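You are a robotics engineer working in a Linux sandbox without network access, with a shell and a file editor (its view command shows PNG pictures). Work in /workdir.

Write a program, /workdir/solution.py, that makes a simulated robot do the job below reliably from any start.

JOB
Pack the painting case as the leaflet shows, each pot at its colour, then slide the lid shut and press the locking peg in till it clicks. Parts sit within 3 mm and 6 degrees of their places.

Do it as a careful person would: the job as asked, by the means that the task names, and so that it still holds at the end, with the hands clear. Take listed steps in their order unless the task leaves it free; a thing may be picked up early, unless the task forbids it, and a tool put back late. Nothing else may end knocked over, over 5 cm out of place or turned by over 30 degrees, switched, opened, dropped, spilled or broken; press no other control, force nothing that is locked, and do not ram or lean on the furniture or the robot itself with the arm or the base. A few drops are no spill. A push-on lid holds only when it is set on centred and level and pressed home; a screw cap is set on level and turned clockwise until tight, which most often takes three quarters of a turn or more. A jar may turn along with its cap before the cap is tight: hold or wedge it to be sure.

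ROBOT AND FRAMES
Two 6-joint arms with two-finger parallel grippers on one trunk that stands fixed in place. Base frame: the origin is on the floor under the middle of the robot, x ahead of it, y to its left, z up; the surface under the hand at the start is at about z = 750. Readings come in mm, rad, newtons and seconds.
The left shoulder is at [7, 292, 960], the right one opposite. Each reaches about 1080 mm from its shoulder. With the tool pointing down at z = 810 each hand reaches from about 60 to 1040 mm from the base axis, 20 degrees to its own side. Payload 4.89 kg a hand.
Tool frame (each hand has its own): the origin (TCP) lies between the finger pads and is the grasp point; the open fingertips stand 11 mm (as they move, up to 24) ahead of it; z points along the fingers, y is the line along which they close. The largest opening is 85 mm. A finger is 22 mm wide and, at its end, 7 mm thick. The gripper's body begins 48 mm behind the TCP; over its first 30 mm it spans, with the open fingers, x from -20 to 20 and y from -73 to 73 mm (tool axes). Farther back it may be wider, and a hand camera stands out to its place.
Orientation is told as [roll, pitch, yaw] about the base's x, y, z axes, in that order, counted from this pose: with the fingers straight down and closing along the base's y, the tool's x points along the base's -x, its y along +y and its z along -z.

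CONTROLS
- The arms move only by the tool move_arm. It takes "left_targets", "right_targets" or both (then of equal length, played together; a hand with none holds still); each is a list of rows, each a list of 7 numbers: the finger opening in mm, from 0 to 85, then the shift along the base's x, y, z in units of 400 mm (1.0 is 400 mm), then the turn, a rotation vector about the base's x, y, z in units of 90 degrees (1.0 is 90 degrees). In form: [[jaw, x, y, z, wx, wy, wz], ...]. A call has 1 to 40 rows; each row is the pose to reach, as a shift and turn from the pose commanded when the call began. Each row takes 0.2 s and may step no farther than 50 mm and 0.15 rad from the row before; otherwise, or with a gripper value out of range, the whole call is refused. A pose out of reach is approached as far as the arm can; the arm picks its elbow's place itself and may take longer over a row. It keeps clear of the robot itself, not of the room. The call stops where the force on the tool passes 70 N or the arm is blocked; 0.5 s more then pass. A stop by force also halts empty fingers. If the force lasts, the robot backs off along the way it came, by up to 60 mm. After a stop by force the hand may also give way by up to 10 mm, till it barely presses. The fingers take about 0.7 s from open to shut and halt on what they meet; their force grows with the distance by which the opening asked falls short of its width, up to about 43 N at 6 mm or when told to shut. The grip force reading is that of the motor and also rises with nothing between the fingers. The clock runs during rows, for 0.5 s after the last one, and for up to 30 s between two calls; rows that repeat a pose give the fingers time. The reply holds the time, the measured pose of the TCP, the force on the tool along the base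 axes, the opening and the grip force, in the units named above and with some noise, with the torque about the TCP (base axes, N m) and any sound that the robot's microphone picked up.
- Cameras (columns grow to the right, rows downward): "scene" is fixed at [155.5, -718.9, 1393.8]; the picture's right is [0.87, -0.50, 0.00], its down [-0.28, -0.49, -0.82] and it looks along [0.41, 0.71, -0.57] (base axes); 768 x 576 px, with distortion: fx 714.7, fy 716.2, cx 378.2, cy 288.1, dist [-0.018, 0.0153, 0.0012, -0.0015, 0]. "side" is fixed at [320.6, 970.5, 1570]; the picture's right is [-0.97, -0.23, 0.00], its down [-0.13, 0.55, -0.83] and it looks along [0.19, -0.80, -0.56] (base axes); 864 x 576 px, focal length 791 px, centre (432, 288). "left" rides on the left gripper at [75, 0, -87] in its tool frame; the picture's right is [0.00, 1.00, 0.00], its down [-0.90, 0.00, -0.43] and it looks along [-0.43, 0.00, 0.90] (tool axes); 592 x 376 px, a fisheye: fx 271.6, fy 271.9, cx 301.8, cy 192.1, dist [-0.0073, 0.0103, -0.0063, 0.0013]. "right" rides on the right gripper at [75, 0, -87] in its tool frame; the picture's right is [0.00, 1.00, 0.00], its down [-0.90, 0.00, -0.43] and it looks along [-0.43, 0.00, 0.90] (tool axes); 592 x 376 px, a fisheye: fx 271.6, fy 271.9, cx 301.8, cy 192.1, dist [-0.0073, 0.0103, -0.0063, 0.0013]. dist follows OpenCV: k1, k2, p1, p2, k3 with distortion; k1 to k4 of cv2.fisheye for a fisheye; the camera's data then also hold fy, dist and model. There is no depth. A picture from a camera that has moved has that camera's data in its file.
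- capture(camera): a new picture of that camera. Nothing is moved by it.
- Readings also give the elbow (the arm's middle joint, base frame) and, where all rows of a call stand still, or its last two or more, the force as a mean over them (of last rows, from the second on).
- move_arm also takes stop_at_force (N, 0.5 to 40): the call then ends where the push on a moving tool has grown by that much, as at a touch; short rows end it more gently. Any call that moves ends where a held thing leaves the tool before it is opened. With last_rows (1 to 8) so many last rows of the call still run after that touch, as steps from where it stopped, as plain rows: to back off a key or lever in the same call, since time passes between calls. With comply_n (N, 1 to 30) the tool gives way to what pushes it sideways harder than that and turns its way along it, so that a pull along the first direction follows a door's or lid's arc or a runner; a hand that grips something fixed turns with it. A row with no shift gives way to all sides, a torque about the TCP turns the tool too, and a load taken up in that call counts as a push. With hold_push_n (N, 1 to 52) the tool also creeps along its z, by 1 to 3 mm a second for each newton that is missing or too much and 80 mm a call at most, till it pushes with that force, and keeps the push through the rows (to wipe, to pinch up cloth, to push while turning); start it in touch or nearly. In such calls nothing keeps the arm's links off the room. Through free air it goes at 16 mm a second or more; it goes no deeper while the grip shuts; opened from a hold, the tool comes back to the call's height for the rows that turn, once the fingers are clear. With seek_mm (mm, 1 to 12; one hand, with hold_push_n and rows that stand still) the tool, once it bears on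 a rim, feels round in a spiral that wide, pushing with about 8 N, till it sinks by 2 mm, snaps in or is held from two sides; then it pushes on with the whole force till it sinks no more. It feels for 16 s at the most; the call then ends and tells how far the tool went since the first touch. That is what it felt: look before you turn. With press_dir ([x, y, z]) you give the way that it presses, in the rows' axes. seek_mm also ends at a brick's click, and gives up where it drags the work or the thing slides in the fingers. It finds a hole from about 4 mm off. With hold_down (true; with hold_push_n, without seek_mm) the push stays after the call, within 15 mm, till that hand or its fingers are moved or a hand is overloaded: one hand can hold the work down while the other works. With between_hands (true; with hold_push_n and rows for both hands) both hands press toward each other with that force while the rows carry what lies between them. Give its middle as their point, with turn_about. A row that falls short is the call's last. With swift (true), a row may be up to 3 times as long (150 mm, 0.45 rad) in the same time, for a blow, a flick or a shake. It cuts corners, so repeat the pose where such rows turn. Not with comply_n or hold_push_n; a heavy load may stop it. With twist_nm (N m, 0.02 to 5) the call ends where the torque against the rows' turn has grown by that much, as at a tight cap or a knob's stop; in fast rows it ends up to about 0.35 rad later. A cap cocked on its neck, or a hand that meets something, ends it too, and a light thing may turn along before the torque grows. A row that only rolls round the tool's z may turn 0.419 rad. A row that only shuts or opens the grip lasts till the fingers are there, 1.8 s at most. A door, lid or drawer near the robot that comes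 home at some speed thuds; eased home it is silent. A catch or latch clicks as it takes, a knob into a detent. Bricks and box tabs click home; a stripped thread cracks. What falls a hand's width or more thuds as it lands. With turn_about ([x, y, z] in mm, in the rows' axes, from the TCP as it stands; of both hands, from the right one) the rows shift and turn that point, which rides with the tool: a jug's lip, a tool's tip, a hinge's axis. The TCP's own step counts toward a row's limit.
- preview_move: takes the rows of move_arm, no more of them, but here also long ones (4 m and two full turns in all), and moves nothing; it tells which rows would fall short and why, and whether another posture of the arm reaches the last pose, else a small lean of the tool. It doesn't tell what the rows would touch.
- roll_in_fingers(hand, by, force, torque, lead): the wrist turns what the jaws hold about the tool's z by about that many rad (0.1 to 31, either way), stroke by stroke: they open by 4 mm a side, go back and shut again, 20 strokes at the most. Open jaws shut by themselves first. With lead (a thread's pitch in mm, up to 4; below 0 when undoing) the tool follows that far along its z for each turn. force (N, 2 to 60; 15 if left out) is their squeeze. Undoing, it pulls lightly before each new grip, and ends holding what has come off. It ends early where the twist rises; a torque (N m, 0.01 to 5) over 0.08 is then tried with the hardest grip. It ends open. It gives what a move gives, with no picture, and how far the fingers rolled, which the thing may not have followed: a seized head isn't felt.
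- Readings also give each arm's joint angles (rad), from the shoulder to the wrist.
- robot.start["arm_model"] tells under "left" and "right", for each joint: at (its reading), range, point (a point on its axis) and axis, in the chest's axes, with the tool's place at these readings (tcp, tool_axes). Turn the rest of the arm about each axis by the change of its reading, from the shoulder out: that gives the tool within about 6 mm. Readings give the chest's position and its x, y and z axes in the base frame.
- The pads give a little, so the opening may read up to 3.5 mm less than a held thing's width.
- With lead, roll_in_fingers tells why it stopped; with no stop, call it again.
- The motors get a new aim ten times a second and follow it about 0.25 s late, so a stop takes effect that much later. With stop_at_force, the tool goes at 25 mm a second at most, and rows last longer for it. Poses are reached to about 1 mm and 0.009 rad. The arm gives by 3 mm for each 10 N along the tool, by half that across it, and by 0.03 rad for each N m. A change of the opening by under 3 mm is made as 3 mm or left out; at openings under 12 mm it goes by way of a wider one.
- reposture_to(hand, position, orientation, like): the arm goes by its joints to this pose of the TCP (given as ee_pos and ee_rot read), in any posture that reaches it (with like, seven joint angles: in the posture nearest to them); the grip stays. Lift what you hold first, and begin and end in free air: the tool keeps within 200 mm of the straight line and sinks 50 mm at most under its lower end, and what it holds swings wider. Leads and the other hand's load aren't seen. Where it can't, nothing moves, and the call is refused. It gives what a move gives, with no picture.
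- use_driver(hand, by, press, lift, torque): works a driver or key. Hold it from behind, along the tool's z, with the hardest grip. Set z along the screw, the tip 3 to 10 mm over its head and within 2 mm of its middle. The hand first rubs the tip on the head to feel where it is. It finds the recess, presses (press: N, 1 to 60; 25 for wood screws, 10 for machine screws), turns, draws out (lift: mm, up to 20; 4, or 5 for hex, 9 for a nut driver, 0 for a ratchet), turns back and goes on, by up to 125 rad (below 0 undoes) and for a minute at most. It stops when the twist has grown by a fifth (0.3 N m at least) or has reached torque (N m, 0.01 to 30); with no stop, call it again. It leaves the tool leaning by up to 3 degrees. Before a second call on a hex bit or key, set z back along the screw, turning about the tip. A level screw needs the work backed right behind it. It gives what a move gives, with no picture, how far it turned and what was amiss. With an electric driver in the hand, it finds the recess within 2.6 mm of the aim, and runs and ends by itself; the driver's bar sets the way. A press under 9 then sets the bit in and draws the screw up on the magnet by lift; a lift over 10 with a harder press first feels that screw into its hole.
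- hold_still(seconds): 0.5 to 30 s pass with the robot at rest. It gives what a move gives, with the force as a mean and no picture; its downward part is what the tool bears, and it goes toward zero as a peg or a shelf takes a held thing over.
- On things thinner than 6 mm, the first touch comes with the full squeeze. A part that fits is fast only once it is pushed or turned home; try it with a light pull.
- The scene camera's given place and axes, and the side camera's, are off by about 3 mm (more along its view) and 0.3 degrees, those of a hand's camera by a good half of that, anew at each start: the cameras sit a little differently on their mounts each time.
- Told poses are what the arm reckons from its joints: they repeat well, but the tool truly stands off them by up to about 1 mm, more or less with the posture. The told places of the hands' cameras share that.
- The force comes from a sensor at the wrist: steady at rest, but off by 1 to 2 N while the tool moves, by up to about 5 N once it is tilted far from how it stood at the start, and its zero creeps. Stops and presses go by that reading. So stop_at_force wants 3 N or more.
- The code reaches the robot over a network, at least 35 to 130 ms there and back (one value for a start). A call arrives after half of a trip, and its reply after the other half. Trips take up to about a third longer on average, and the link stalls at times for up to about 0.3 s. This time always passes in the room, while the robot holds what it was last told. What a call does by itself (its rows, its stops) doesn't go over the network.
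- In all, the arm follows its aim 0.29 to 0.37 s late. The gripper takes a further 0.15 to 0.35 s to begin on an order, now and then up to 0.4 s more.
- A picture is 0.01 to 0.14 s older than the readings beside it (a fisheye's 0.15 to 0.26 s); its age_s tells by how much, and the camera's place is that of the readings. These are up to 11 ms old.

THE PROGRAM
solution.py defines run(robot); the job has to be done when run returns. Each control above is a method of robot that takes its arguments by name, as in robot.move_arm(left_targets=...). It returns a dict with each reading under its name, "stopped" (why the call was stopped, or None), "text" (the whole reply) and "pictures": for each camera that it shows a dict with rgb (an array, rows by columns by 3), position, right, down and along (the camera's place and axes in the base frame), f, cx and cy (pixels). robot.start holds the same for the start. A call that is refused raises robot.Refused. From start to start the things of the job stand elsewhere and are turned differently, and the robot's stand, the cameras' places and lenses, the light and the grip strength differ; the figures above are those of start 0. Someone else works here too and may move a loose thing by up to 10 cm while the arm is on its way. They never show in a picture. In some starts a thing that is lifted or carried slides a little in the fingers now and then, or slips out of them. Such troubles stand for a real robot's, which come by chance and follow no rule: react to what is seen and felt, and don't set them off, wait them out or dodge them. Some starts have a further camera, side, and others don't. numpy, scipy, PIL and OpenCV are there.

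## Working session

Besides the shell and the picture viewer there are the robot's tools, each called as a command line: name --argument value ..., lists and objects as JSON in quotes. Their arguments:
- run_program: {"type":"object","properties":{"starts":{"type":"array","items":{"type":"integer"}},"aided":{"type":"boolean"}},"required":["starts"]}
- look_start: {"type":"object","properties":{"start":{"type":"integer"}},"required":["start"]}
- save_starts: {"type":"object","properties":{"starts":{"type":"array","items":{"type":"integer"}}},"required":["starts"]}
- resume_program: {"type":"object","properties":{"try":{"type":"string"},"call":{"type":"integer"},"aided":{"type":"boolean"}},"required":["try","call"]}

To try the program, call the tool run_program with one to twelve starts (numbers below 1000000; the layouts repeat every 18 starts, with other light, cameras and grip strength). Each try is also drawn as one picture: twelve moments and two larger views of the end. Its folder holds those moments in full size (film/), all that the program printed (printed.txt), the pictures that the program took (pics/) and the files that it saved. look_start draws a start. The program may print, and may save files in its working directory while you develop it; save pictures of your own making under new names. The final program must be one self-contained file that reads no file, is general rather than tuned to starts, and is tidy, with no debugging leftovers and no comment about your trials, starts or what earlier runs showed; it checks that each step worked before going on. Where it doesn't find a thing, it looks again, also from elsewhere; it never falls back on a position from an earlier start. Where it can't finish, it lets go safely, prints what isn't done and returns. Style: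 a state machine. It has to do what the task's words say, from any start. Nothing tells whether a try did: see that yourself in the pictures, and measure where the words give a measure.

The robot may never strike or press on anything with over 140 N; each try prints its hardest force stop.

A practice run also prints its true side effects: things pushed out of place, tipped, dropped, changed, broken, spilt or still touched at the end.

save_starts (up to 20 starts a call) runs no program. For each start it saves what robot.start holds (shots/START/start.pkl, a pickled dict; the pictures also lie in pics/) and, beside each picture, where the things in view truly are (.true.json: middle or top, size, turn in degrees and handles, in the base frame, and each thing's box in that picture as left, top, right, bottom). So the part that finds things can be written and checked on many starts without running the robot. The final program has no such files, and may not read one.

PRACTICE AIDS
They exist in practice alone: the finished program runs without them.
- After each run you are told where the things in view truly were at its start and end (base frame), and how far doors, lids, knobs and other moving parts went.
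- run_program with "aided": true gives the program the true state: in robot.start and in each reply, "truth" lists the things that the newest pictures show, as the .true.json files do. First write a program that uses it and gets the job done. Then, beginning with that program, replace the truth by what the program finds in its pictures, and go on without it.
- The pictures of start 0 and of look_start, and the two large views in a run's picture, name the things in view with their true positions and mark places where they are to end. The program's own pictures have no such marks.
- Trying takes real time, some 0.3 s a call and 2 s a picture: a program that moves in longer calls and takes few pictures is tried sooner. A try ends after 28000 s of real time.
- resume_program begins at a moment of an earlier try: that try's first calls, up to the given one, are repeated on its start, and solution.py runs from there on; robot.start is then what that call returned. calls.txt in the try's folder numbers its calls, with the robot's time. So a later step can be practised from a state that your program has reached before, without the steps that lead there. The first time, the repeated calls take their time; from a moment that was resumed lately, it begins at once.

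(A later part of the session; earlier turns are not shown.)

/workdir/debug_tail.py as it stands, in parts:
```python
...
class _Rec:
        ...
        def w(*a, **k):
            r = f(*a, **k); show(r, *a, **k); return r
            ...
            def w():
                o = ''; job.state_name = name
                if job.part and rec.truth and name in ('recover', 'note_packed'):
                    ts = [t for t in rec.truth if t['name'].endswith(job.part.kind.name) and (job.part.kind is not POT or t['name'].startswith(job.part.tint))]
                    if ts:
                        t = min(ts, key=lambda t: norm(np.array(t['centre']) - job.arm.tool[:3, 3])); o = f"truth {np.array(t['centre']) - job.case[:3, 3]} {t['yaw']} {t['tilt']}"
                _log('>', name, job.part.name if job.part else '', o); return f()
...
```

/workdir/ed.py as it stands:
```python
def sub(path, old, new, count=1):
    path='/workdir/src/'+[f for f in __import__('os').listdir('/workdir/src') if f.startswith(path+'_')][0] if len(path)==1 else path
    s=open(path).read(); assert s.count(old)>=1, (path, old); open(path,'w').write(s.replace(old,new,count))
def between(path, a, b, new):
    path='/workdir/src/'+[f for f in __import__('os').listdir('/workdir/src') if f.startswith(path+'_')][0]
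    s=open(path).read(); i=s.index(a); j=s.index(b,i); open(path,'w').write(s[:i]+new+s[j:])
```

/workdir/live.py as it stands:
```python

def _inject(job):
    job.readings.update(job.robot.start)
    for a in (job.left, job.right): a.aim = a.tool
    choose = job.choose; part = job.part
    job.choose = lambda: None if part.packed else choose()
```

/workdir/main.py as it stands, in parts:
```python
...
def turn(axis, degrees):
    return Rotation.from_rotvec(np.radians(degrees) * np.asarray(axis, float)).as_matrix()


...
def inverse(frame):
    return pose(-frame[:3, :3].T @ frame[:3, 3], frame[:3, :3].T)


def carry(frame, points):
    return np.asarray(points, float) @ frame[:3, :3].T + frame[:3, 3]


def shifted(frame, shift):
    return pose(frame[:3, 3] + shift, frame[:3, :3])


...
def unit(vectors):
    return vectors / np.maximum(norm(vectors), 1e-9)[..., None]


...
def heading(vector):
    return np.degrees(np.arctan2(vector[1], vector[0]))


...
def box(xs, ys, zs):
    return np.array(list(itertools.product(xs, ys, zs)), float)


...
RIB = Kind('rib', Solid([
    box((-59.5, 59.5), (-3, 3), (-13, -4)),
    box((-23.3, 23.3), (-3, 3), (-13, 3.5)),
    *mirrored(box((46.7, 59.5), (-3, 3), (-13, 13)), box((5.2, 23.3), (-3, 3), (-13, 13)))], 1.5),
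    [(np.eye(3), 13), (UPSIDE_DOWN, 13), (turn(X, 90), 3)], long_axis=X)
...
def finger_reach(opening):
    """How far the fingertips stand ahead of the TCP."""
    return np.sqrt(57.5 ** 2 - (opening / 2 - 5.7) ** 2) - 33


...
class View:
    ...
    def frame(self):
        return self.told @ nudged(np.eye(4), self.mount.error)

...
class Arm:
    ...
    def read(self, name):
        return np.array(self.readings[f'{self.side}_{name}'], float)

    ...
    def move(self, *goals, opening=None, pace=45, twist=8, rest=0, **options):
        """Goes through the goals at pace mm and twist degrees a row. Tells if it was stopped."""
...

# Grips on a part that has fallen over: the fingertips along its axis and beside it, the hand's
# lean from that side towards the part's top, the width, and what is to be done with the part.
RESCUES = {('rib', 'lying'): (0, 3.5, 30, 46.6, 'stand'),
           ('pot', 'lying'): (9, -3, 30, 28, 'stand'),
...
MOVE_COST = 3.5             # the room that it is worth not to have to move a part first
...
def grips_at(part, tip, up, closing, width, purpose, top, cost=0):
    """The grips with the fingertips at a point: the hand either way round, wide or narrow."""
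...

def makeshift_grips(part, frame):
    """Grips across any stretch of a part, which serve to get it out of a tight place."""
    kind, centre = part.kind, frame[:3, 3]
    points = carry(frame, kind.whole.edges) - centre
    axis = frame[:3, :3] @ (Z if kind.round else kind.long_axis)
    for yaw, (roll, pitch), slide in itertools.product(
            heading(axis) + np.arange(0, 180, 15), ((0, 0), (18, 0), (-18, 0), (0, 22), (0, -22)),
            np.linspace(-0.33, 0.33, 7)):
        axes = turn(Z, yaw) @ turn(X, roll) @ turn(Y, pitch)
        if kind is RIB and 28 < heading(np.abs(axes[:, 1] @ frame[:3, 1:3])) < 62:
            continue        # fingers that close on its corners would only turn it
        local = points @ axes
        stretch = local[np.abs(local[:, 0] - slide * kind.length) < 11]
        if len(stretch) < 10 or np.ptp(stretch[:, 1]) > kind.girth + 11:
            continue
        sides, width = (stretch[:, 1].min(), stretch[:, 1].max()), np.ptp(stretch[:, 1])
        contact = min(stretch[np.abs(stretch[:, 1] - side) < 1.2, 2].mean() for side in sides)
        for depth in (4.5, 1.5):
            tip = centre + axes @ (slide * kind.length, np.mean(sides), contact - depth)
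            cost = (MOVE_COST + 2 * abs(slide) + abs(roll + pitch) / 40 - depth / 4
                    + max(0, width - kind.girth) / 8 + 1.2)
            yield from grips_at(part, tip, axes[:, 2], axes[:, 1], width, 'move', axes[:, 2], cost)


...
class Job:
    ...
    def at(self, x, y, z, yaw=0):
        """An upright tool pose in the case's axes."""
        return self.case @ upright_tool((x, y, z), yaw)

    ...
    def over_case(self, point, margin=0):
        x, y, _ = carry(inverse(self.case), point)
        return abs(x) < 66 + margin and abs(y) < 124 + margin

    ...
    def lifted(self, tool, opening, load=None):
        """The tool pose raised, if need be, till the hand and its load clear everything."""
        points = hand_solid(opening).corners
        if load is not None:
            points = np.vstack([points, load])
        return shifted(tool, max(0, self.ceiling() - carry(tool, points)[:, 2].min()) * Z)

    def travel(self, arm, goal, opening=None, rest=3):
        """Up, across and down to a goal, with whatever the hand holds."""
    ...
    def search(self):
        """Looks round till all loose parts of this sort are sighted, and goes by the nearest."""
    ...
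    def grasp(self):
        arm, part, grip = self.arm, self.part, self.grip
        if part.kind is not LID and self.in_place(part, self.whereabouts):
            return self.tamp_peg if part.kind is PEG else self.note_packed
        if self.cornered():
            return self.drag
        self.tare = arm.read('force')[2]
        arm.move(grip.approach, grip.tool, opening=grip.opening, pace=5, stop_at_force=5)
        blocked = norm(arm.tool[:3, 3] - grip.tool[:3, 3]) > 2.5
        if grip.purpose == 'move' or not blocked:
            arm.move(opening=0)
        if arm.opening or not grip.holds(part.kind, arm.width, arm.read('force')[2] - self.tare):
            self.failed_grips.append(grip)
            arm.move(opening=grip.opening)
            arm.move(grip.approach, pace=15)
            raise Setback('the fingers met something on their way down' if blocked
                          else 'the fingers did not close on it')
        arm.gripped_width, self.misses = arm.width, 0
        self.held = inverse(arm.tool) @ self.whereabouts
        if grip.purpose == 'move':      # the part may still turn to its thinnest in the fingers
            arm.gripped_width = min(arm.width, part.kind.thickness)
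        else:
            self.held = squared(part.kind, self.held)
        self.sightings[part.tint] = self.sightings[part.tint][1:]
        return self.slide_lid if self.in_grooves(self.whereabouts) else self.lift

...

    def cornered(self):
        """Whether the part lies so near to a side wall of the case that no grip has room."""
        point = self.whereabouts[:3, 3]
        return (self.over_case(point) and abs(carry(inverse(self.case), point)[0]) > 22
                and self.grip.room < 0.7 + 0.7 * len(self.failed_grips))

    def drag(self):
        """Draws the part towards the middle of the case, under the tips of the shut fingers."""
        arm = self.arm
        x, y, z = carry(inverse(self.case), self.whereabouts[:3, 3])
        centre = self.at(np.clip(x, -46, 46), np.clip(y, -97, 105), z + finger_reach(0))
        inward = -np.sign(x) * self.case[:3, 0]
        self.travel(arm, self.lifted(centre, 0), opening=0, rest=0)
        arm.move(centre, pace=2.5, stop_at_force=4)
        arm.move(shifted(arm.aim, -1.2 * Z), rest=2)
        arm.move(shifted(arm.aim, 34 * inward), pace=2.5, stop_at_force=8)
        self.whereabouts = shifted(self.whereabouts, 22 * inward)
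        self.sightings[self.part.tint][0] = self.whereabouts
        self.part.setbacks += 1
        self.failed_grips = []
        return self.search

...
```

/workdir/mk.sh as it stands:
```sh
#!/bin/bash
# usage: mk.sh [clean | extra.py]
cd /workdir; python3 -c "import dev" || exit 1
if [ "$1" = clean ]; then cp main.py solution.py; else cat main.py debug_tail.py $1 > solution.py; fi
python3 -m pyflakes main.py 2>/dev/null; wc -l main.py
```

```bash
cd /workdir && cat > t36.py <<'EOF'
import glob,re,numpy as np
num=lambda s:np.array(s.replace(',',' ').split(),float)
for f in sorted(glob.glob('runs/0[2-4]*/log.txt')):
    L=open(f).read().split('\n')
    for i,l in enumerate(L):
        if l.startswith('> grasp') and l.split()[2] in('rib','candle','brush') and i+4<len(L):
            b=next(x for x in L[i::-1] if 'best ' in x); p,z,x=(num(g) for g in re.findall(r'\[(.*?)\]',b))
            ax=x if 'rib' in l else z
            ms=[re.search(r'p\[(.*?)\] r\[(.*?)\] F\[(.*?)\].* w([\d.]+)',t) for t in L[i+1:i+4]]; ms=[m for m in ms if m]
            if len(ms)<2: continue
            m=ms[0]; t,r=num(m.group(1)),num(m.group(2))
            ang=(r[2]-np.degrees(np.arctan2(ax[1],ax[0]))+90)%180-90
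            nxt=[x.split()[1] if x.startswith('> ') else '!'+x.split(':')[-1][1:22] for x in L[i+1:i+22] if x.startswith(('> ','!! '))][:3]
            if 'align' in nxt or 'drag' in nxt or 'note_packed' in nxt: continue
            if abs(ang)>8 or any('!' in n for n in nxt):
                print(f.split('/')[1][:11],l[8:].strip(),'at',p.round(),f'ang {ang:.0f} along {(t-p)@ax:.0f} lean {r[0]:.0f},{r[1]:.0f} w',ms[-1].group(4),*nxt)
EOF
python3 t36.py | cut -c1-150 | tail -30
```

```text
029_start64 rib at [ 15. 244.  13.] ang -0 along 1 lean -0,0 w 6.0 lift !! INJECTED rib 17 19 recover
029_start64 candle at [-169.  247.   19.] ang -0 along 9 lean 0,1 w 22.0 lift !! INJECTED candle 4 2 recover
029_start64 candle at [-167.  220.   17.] ang -1 along 8 lean 0,-6 w 36.0 !the fingers met somet recover search
029_start64 candle at [-167.  220.   17.] ang -0 along 2 lean -0,-10 w 36.0 !the fingers met somet recover search
029_start65 rib at [ 15. 194.  12.] ang 0 along -2 lean 0,-0 w 6.1 lift !! INJECTED rib 2 20 recover
029_start66 rib at [ 15. 194.  13.] ang -1 along 1 lean 0,0 w 5.9 lift !! INJECTED rib 13 20 recover
029_start66 rib at [19. 26. 31.] ang -78 along -1 lean -27,-25 w 47.4 lift set_down search
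029_start66 candle at [-116.  247.   18.] ang -0 along 7 lean -0,0 w 21.8 lift !! INJECTED candle 22  recover
031_start72 candle at [-115.  248.   19.] ang 0 along 8 lean 0,1 w 22.0 lift !! INJECTED candle 17  recover
031_start72 candle at [-168.  248.   19.] ang 0 along 8 lean -0,1 w 22.0 lift !! INJECTED candle 14  recover
031_start72 candle at [-37.   7.  28.] ang 15 along -44 lean 18,-0 w 22.0 lift set_down
031_start72 candle at [ 35. -44.  26.] ang 0 along -1 lean -18,-0 w 19.6 lift !it slipped out of the recover
031_start73 candle at [-168.  248.   18.] ang 0 along 6 lean -0,-0 w 22.1 lift !! INJECTED candle 17  recover
031_start74 candle at [-167.  248.   19.] ang 0 along 7 lean 0,0 w 22.0 lift !! INJECTED candle 3 2 recover
031_start74 brush at [  71. -245.   19.] ang 0 along 7 lean 0,1 w 8.8 lift !! INJECTED brush 4 20 recover
031_start75 rib at [ 15. 194.  12.] ang -1 along -0 lean 0,-0 w 6.0 lift !! INJECTED rib 8 20 recover
031_start75 candle at [-116.  247.   18.] ang -0 along 9 lean -0,-0 w 21.5 lift !! INJECTED candle 3 2 recover
031_start75 candle at [-115.  231.   18.] ang -1 along 9 lean -0,0 w 36.8 !the fingers met somet recover search
031_start75 brush at [  71. -246.   19.] ang 0 along 8 lean -0,1 w 8.8 lift !! INJECTED brush 5 20 recover
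031_start76 rib at [ 15. 194.  14.] ang -0 along -1 lean 0,0 w 6.0 lift !it slipped out of the recover
031_start76 candle at [-115.  248.   19.] ang -0 along 9 lean -0,0 w 22.0 lift !! INJECTED candle 5 2 recover
031_start78 rib at [ 16. 194.  13.] ang -0 along -2 lean 1,0 w 6.0 lift !! INJECTED rib 8 20 recover
031_start78 rib at [18. 66. 36.] ang -76 along -2 lean -24,-32 w 47.2 lift set_down search
031_start78 brush at [  71. -245.   19.] ang 1 along 7 lean 0,1 w 8.8 lift !! INJECTED brush 16 2 recover
033_start80 rib at [ 45. 299.   3.] ang -90 along -1 lean 0,-29 w 47.3 lift set_down search
043_start73 rib at [ 16. 178.   8.] ang 0 along -0 lean -0,0 w 42.1 !the fingers did not c recover search
043_start73 rib at [-51. 331.   3.] ang -90 along -1 lean -0,-29 w 47.2 lift set_down search
044_start73 rib at [ 16. 178.   8.] ang 1 along 0 lean -18,-0 w 9.7 lift set_down !the hand could not ge
044_start73 rib at [-53. 331.   3.] ang 90 along -1 lean -0,-29 w 47.2 lift set_down search
045_start73 rib at [ 16. 178.   8.] ang -60 along -54 lean -0,0 w 21.3 lift set_down !it slipped out of the
```

```bash
cd /workdir && cat > e.py <<'EOF'
from ed import *
sub('h', '''        if kind is RIB and 28 < heading(np.abs(axes[:, 1] @ frame[:3, 1:3])) < 62:
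            continue        # fingers that close on its corners would only turn it
''', '''        if oblique(kind, np.abs(axes[:, 1] @ frame[:3, :3])):
            continue
''')
sub('h', '''def makeshift_grips(part, frame):''', '''def oblique(kind, closing):
    """Whether fingers that close along this line, in a long part's axes, would only turn it."""
    if kind is RIB and 28 < heading(closing[1:]) < 62:
        return True
    return kind.long_axis is not None and closing @ kind.long_axis > 0.3


def makeshift_grips(part, frame):''')
EOF
python3 e.py && ./mk.sh "resume.py live.py"; awk 'length>100' main.py
```

```text
1869 main.py
```

resume_program --try "041_start73108" --call 29

```text
start 73108: the program ran to its end; ended at 233 s after 83 calls; force stops 0; side effects: none; picture: runs/046_start73108/film.png
truly, at the start (base frame, mm): notched rib middle [580.0, 125.0, 772.0], turned -90.0 degrees; notched rib middle [580.0, 175.0, 772.0], turned -90.0 degrees; blank candle middle [397.0, 179.0, 778.0], turned 0.0 degrees; blank candle middle [449.0, 179.0, 778.0], turned 0.0 degrees; kit brush middle [636.0, -314.0, 777.0], turned -180.0 degrees; red paint pot middle [492.0, -302.0, 774.0], turned -77.0 degrees; green paint pot middle [558.0, -274.0, 774.0], turned 88.0 degrees; blue paint pot middle [555.0, -369.0, 774.0], turned 92.0 degrees; yellow paint pot middle [500.0, -255.0, 774.0], turned -90.0 degrees; sliding lid middle [420.0, -83.0, 777.0], turned -90.0 degrees; locking peg middle [352.0, -265.0, 775.0], turned -161.0 degrees; painting case middle [565.0, -69.0, 783.0], turned -90.0 degrees; case kit board middle [520.0, -65.0, 764.0], turned -90.0 degrees; case leaflet middle [813.0, -95.0, 883.0], turned -86.0 degrees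; lantern hood middle [820.0, 150.0, 1435.0], turned -90.0 degrees
truly, at the end (base frame, mm): notched rib middle [579.0, 73.0, 762.0], turned 100.0 degrees; notched rib middle [566.0, -137.0, 777.0], turned -90.0 degrees; blank candle middle [397.0, 179.0, 778.0], turned 0.0 degrees; blank candle middle [449.0, 179.0, 778.0], turned 0.0 degrees; kit brush middle [636.0, -314.0, 777.0], turned -180.0 degrees; red paint pot middle [492.0, -302.0, 774.0], turned -77.0 degrees; green paint pot middle [558.0, -274.0, 774.0], turned 88.0 degrees; blue paint pot middle [555.0, -369.0, 774.0], turned 92.0 degrees; yellow paint pot middle [500.0, -255.0, 774.0], turned -90.0 degrees; sliding lid middle [420.0, -83.0, 777.0], turned -90.0 degrees; locking peg middle [352.0, -265.0, 775.0], turned -161.0 degrees; painting case middle [565.0, -69.0, 783.0], turned -90.0 degrees; case kit board middle [520.0, -65.0, 764.0], turned -90.0 degrees; case leaflet middle [813.0, -95.0, 883.0], turned -86.0 degrees
16 rib: the fingers did not close on it
27 rib: the fingers did not close on it
43 rib: it is not where it was last seen
calls 83 cpu 41
```

```bash
cd /workdir && grep -v -E 'best (blue|red|yellow|green|white|purple|pink|brass)|capture' runs/046_start73108/log.txt | cut -c1-140 | sed -n 12,30p
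```

```text
    best brown 2 7 0.84 [ 16.34 177.21   8.79] z[ 0.01 -0.89 -0.45] x[ 1.    0.01 -0.01]
  #8 77.7 l1 p[ 15.9  137.99  81.05] r[ -0.52 -37.93  90.07] F[1.7, -0.8, -0.8] T[0.17, 0.13, 0.16] w62.4   
  #9 82.5 l20 p[ 65.2  186.79  80.65] r[ 0.11 22.   16.1 ] F[-1.4, -1.3, 0.6] T[0.17, -0.25, -0.05] w42.4   
    best brown 3 3 0.74 [ 15.87 178.     8.44] z[-0.   -0.91 -0.42] x[ 1. -0. -0.]
  #11 87.5 l14 p[-33.9  186.49  79.95] r[  0.11 -21.89 -15.01] F[-0.8, 1.0, -0.9] T[-0.16, -0.2, -0.03] w42.4   
    best brown 4 6 0.74 [ 15.77 178.04   8.24] z[-0.   -0.9  -0.44] x[ 1. -0. -0.]
> grasp rib 
  #13 93.6 l13 p[-17.2  182.79  26.45] r[  0.11 -21.89 -15.01] F[-1.1, 0.9, -0.8] T[-0.18, -0.21, -0.06] w42.4 {'stop_at_force': 5}  
  #14 95.2 l1 p[-17.2  182.19  31.15] r[ -0.11 -22.52 -14.61] F[-2.5, -0.3, 10.1] T[-0.24, -0.31, 0.18] w11.1   
  #15 97.4 l1 p[-17.9  182.39  33.05] r[ -0.11 -22.8  -14.38] F[-0.5, 1.3, 0.1] T[-0.2, -0.1, -0.07] w42.4   
  #16 99.0 l4 p[-34.2  187.09  67.85] r[  0.   -22.12 -15.01] F[-0.1, 1.1, -0.9] T[-0.19, -0.09, -0.05] w42.4   
!! rib: the fingers did not close on it
> recover rib 
  #17 100.0 l1 p[-34.1  186.89  81.65] r[  0.   -22.12 -15.01] F[-1.1, 1.1, -1.2] T[-0.2, -0.25, -0.06] w42.4   
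  #18 102.5 l9 p[ 15.   178.89 214.05] r[ 0.   -0.11  0.17] F[-1.0, -0.1, -0.3] T[0.01, -0.2, -0.01] w85.3   
    best brown 1 1 0.81 [ 16.52 165.7    3.01] z[-0.21 -0.98  0.01] x[ 0.98 -0.21 -0.06]
    best brown 1 4 0.82 [ 15.73 243.79  11.62] z[ 0.02 -0.02  1.  ] x[-1.   -0.    0.02]
    best brown 1 4 0.39 [125.7  110.36  10.94] z[-0.15 -0.    0.99] x[0.01 1.   0.  ]
> search rib 
```

```bash
cd /workdir && cat > e.py <<'EOF'
from ed import *
sub('h', '''def oblique(kind, closing):''', '''def tooth_grips(part, frame):
    """Grips from the notches of a fallen rib on its two middle teeth, at whatever tilt it lies."""
    along, teeth = frame[:3, 0], frame[:3, 2]
    bar, tooth = (box([0], (-3, 3), zs) @ frame[:3, :3].T for zs in ((-13, -4), (-4, 13)))
    for lean in (0, -18, 18):
        up = turn(along, lean) @ unit(Z - along[2] * along)
        out = unit(teeth - (teeth @ up) * up)
        if out @ teeth > 0.6 and up[2] > 0.8:
            tip = frame[:3, 3] + ((bar @ out).max() + 12.5) * out + (tooth @ up).min() * up
            yield from grips_at(part, tip, up, along, TEETH, 'move', up,
                                MOVE_COST - 1.5 + abs(lean) / 40)


def oblique(kind, closing):''')
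sub('h', '''    axis = frame[:3, :3] @ (Z if kind.round else kind.long_axis)
    for yaw, (roll''', '''    axis = frame[:3, :3] @ (Z if kind.round else kind.long_axis)
    if kind is RIB:
        yield from tooth_grips(part, frame)
    for yaw, (roll''')
sub('h', '''RESCUES = {('rib', 'lying'): (0, 3.5, 30, 46.6, 'stand'),''', '''RESCUES = {('rib', 'lying'): (0, 3.5, 30, TEETH, 'stand'),''')
sub('h', '''# Grips on a part that has fallen over:''', '''TEETH = 46.6                # across a rib's two middle teeth

# Grips on a part that has fallen over:''')
sub('i', '''        if self.cornered():
''', '''        if self.way_out() is not None:
''')
between('i', '''    def cornered(self):''', '''        self.sightings[self.part.tint][0] = self.whereabouts''',
'''    def way_out(self):
        """In the case's axes, the way off a wall that leaves no room to grip the part, or None."""
        x, y, _ = carry(inverse(self.case), self.whereabouts[:3, 3])
        beyond = abs(x) - 66, abs(y) - 124
        if self.grip.room > 0.7 + 0.7 * len(self.failed_grips) or max(beyond) > 30:
            return None
        if max(beyond) < 0:
            return -np.sign(x) * X if abs(x) > 22 else None
        return np.sign(x) * X if beyond[0] > beyond[1] else np.sign(y) * Y

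    def drag(self):
        """Draws the part off a wall of the case, under the tips of the shut fingers."""
        arm, way = self.arm, self.way_out()
        spot = carry(inverse(self.case), self.whereabouts[:3, 3])
        if self.over_case(self.whereabouts[:3, 3]):
            spot[:2] = np.clip(spot[:2], (-46, -97), (46, 105))
        else:
            spot += max(0, np.abs(way) @ (66, 124, 0) + 20 - way @ spot) * way
        centre = self.at(*spot + finger_reach(0) * Z, 90 * abs(way[1]))
        way = self.case[:3, :3] @ way
        self.travel(arm, self.lifted(centre, 0), opening=0, rest=0)
        arm.move(centre, pace=2.5, stop_at_force=4)
        arm.move(shifted(arm.aim, -1.2 * Z), rest=2)
        arm.move(shifted(arm.aim, 34 * way), pace=2.5, stop_at_force=8)
        self.whereabouts = shifted(self.whereabouts, 22 * way)
''')
EOF
python3 e.py && ./mk.sh "resume.py live.py"; awk 'length>100' main.py; grep -v -E 'best (blue|red|yellow|green|white|purple|pink|brass)|capture' runs/046_start73108/log.txt | cut -c1-120 | awk '/#27 /{f=1} f' | grep -E 'best|^>|!!' | head -24
```

```text
1894 main.py
!! rib: the fingers did not close on it
> recover rib 
    best brown 1 2 0.8 [ 13.73 149.72   1.48] z[-0.08 -1.   -0.  ] x[ 1.   -0.08 -0.01]
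    best brown 1 4 0.82 [ 16.12 244.13  10.67] z[ 0.02 -0.01  1.  ] x[-1.    0.    0.02]
    best brown 1 4 0.36 [124.14 107.63  13.77] z[-0.15  0.07  0.99] x[ 0.06  1.   -0.07]
> search rib 
> locate rib 
    best brown 1 4 0.75 [ 16.6  150.27  -1.18] z[-0.08 -1.   -0.02] x[ 1.   -0.08 -0.  ]
    best brown 2 6 0.73 [ 14.66 150.13   2.38] z[-0.08 -1.   -0.04] x[ 1.   -0.08 -0.02]
> grasp rib 
!! rib: the fingers did not close on it
> recover rib 
    best brown 1 4 0.79 [ 14.73 141.44   0.6 ] z[ 0.07 -1.   -0.01] x[ 1.    0.07 -0.01]
    best brown 1 4 0.84 [ 15.88 244.47   9.96] z[-0.   -0.01  1.  ] x[-1.    0.01 -0.  ]
    best brown 1 4 0.39 [131.32 109.64   1.99] z[-0.12 -0.05  0.99] x[-0.01  1.    0.04]
> search rib 
> locate rib 
    best brown 1 2 0.0 [ 14.73 141.44   0.6 ] z[ 0.07 -1.   -0.01] x[ 1.    0.07 -0.01]
!! rib: it is not where it was last seen
> recover rib 
    best brown 1 1 0.74 [ 14.37 141.45   1.06] z[ 0.07 -1.    0.02] x[ 1.    0.07 -0.01]
    best brown 1 4 0.81 [ 15.83 244.75   9.95] z[ 0.01 -0.02  1.  ] x[-1.    0.    0.01]
    best brown 1 4 0.34 [124.13 107.92  13.78] z[-0.16  0.03  0.99] x[-0.04 -1.    0.02]
> search rib 
```

resume_program --try "041_start73108" --call 29

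```text
start 73108: the program ran to its end; ended at 209 s after 61 calls; force stops 0; side effects: none; picture: runs/047_start73108/film.png
truly, at the start (base frame, mm): notched rib middle [580.0, 125.0, 772.0], turned -90.0 degrees; notched rib middle [580.0, 175.0, 772.0], turned -90.0 degrees; blank candle middle [397.0, 179.0, 778.0], turned 0.0 degrees; blank candle middle [449.0, 179.0, 778.0], turned 0.0 degrees; kit brush middle [636.0, -314.0, 777.0], turned -180.0 degrees; red paint pot middle [492.0, -302.0, 774.0], turned -77.0 degrees; green paint pot middle [558.0, -274.0, 774.0], turned 88.0 degrees; blue paint pot middle [555.0, -369.0, 774.0], turned 92.0 degrees; yellow paint pot middle [500.0, -255.0, 774.0], turned -90.0 degrees; sliding lid middle [420.0, -83.0, 777.0], turned -90.0 degrees; locking peg middle [352.0, -265.0, 775.0], turned -161.0 degrees; painting case middle [565.0, -69.0, 783.0], turned -90.0 degrees; case kit board middle [520.0, -65.0, 764.0], turned -90.0 degrees; case leaflet middle [813.0, -95.0, 883.0], turned -86.0 degrees; lantern hood middle [820.0, 150.0, 1435.0], turned -90.0 degrees
truly, at the end (base frame, mm): notched rib middle [566.0, -137.0, 777.0], turned -90.0 degrees; notched rib middle [580.0, 175.0, 772.0], turned -90.0 degrees; blank candle middle [397.0, 179.0, 778.0], turned 0.0 degrees; blank candle middle [449.0, 179.0, 778.0], turned 0.0 degrees; kit brush middle [636.0, -314.0, 777.0], turned -180.0 degrees; red paint pot middle [492.0, -302.0, 774.0], turned -77.0 degrees; green paint pot middle [558.0, -274.0, 774.0], turned 88.0 degrees; blue paint pot middle [555.0, -369.0, 774.0], turned 92.0 degrees; yellow paint pot middle [500.0, -255.0, 774.0], turned -90.0 degrees;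 sliding lid middle [420.0, -83.0, 777.0], turned -90.0 degrees; locking peg middle [352.0, -265.0, 775.0], turned -161.0 degrees; painting case middle [565.0, -69.0, 783.0], turned -90.0 degrees; case kit board middle [520.0, -65.0, 764.0], turned -90.0 degrees; case leaflet middle [813.0, -95.0, 883.0], turned -86.0 degrees
calls 61 cpu 15
```

```bash
cd /workdir && grep -v -E 'best (blue|red|yellow|green|white|purple|pink|brass)|capture' runs/047_start73108/log.txt | cut -c1-130 | sed -n 12,28p
```

```text
    best brown 2 10 0.82 [ 15.65 176.43  11.21] z[-0.   -0.96 -0.28] x[ 1.   -0.   -0.01]
  #8 76.8 l1 p[ 16.5  138.79  81.15] r[ -0.11 -37.13  89.67] F[1.9, -0.3, -0.7] T[0.11, 0.19, 0.17] w62.4   
  #9 82.3 l24 p[ 16.6  163.69  79.55] r[  1.89   4.81 -63.88] F[0.3, 0.2, 0.0] T[-0.03, 0.02, 0.03] w62.4   
  #10 84.7 l8 p[ 16.3  167.19  74.35] r[ -0.17   0.06 -89.9 ] F[-0.4, -0.2, -0.1] T[0.02, -0.08, 0.0] w62.4   
    best brown 3 8 0.7 [ 15.66 178.39   9.06] z[-0.01 -0.92 -0.39] x[ 1. -0. -0.]
  #12 87.5 l1 p[ 16.3  167.29  79.25] r[ -0.17   0.06 -89.9 ] F[-0.9, -0.8, -0.3] T[0.12, -0.16, -0.01] w62.4   
  #13 92.2 l20 p[ 15.5  169.09  79.45] r[ 0.11  0.23 66.41] F[-0.2, 0.1, -0.1] T[-0.02, -0.07, -0.01] w62.4   
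  #14 94.4 l7 p[ 16.1  169.29  73.55] r[ 0.11  0.23 90.01] F[0.0, -0.2, 0.1] T[0.02, -0.02, 0.02] w62.4   
    best brown 4 8 0.7 [ 15.64 178.16   8.55] z[-0.   -0.91 -0.43] x[ 1. -0. -0.]
> grasp rib 
  #16 100.0 l12 p[ 15.5  168.59  21.75] r[ 0.11  0.23 90.01] F[-0.7, 0.1, -0.1] T[-0.04, -0.16, -0.01] w62.4 {'stop_at_force': 5} 
  #17 102.1 l1 p[ 15.8  168.59  21.95] r[ 0.11  0.23 90.01] F[-0.6, 0.3, -0.4] T[-0.05, -0.13, -0.02] w47.2   
> lift rib 
> set_down rib 
  #18 104.7 l9 p[ 15.3  168.49 121.65] r[ 0.11  0.23 90.01] F[-0.3, -0.6, -1.3] T[0.06, -0.08, -0.02] w47.2   
  #19 108.6 l16 p[-79.8  230.29 121.35] r[0.23 0.17 0.17] F[-0.1, -0.1, -0.1] T[-0.01, -0.05, 0.0] w47.2   
  #21 112.3 l14 p[ 61.9  318.79 121.45] r[-0.29  0.   99.92] F[-0.5, -0.2, -0.5] T[0.0, -0.09, -0.01] w47.2   
```

```bash
cd /workdir && ls && wc -l src/*.py && cat mk.sh && cat drop.py
```

```text
a.png
aided1.py
aided2.py
b.png
b51.png
b55.png
cat_starts.py
clean_041.py
collect.py
crop.py
debug_tail.py
dev.py
drop.py
drops.py
e.py
ed.py
fit0.py
fits.pkl
geo.py
inhand.pkl
leaf0.png
leaf1.png
leaf2.png
leaf3.png
lg.sh
lib0.py
lid.sh
live.py
m0.png
m1.png
m1.py
main.py
mk.sh
mkpeg.py
mkresume.py
mkset.py
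mksets.sh
mont.py
mounts.pkl
o1.txt
o2.txt
once.py
pics
pre_lid.py
putback.py
replay.py
resume.pkl
resume.py
rev.py
runs
seated.py
sets
shots
shove.py
show.py
solution.py
src
src_011
src_024
src_029
src_037
st.py
start0
surveys
t1.py
t10.py
t11.py
t12.py
t13.py
t14.py
t15.py
t16.py
t17.py
t18.py
t19.py
t2.py
t20.py
t21.py
t22.py
t23.py
t24.py
t25.py
t26.py
t27.py
t28.py
t29.py
t3.py
t30.py
t31.py
t32.py
t33.py
t34.py
t35.py
t36.py
t4.py
t5.py
t6.py
t7.py
t8.py
t9.py
tab.py
tab2.py
tj.py
v1.py
v2.py
v3.py
v4.py
  175 src/a_geometry.py
  104 src/b_kit.py
  177 src/c_view.py
  146 src/e_case.py
  164 src/f_parts.py
  114 src/g_arm.py
  254 src/h_grips.py
  760 src/i_job.py
 1894 total
#!/bin/bash
# usage: mk.sh [clean | extra.py]
cd /workdir; python3 -c "import dev" || exit 1
if [ "$1" = clean ]; then cp main.py solution.py; else cat main.py debug_tail.py $1 > solution.py; fi
python3 -m pyflakes main.py 2>/dev/null; wc -l main.py

DROP_P = dict(rib=.3, pot=.25, candle=.4, brush=.6, lid=.5, peg=.6)
def _prepare(job):
    rng = np.random.default_rng(int(np.asarray(job.robot.start['pictures']['left']['rgb'], int).sum()))
    done = set(); align = job.align
    def w():
        part, arm = job.part, job.arm
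        if part not in done and (done.add(part) or rng.random() < DROP_P[part.kind.name]):
            load = job.load(); seat = job.seat(job.held)
            spot = shifted(seat, job.case[:3, :2] @ part.handling.inspect)
            a, b, c = (job.lifted(t, arm.width, load) for t in (arm.tool, spot, seat))
            legs = [[*path(arm.aim, a, 12, 8)], [*path(a, b, 25, 8)]]
            if part.kind is not LID:
                legs += [[b] * 2, [*path(b, c, 25, 8)], [*path(c, shifted(seat, (part.handling.depth + 4 if part.kind is not RIB else 45) * Z), 10, 8)]]
            steps = sum(legs, []); k = int(rng.integers(1, len(steps)))
            n = len(legs[0]); arm.move(steps[min(k, n - 1)], pace=12)
            if k >= n: arm.move(*steps[n:k + 1], pace=26, twist=8.2)
            arm.gripped_width = None
            arm.move(steps[min(k + 2, len(steps) - 1)], opening=arm.width + 10, pace=25); arm.move(opening=0)
            _log('!! INJECTED', part.name, k, len(steps)); return job.recover
        return align()
    job.align = w
```

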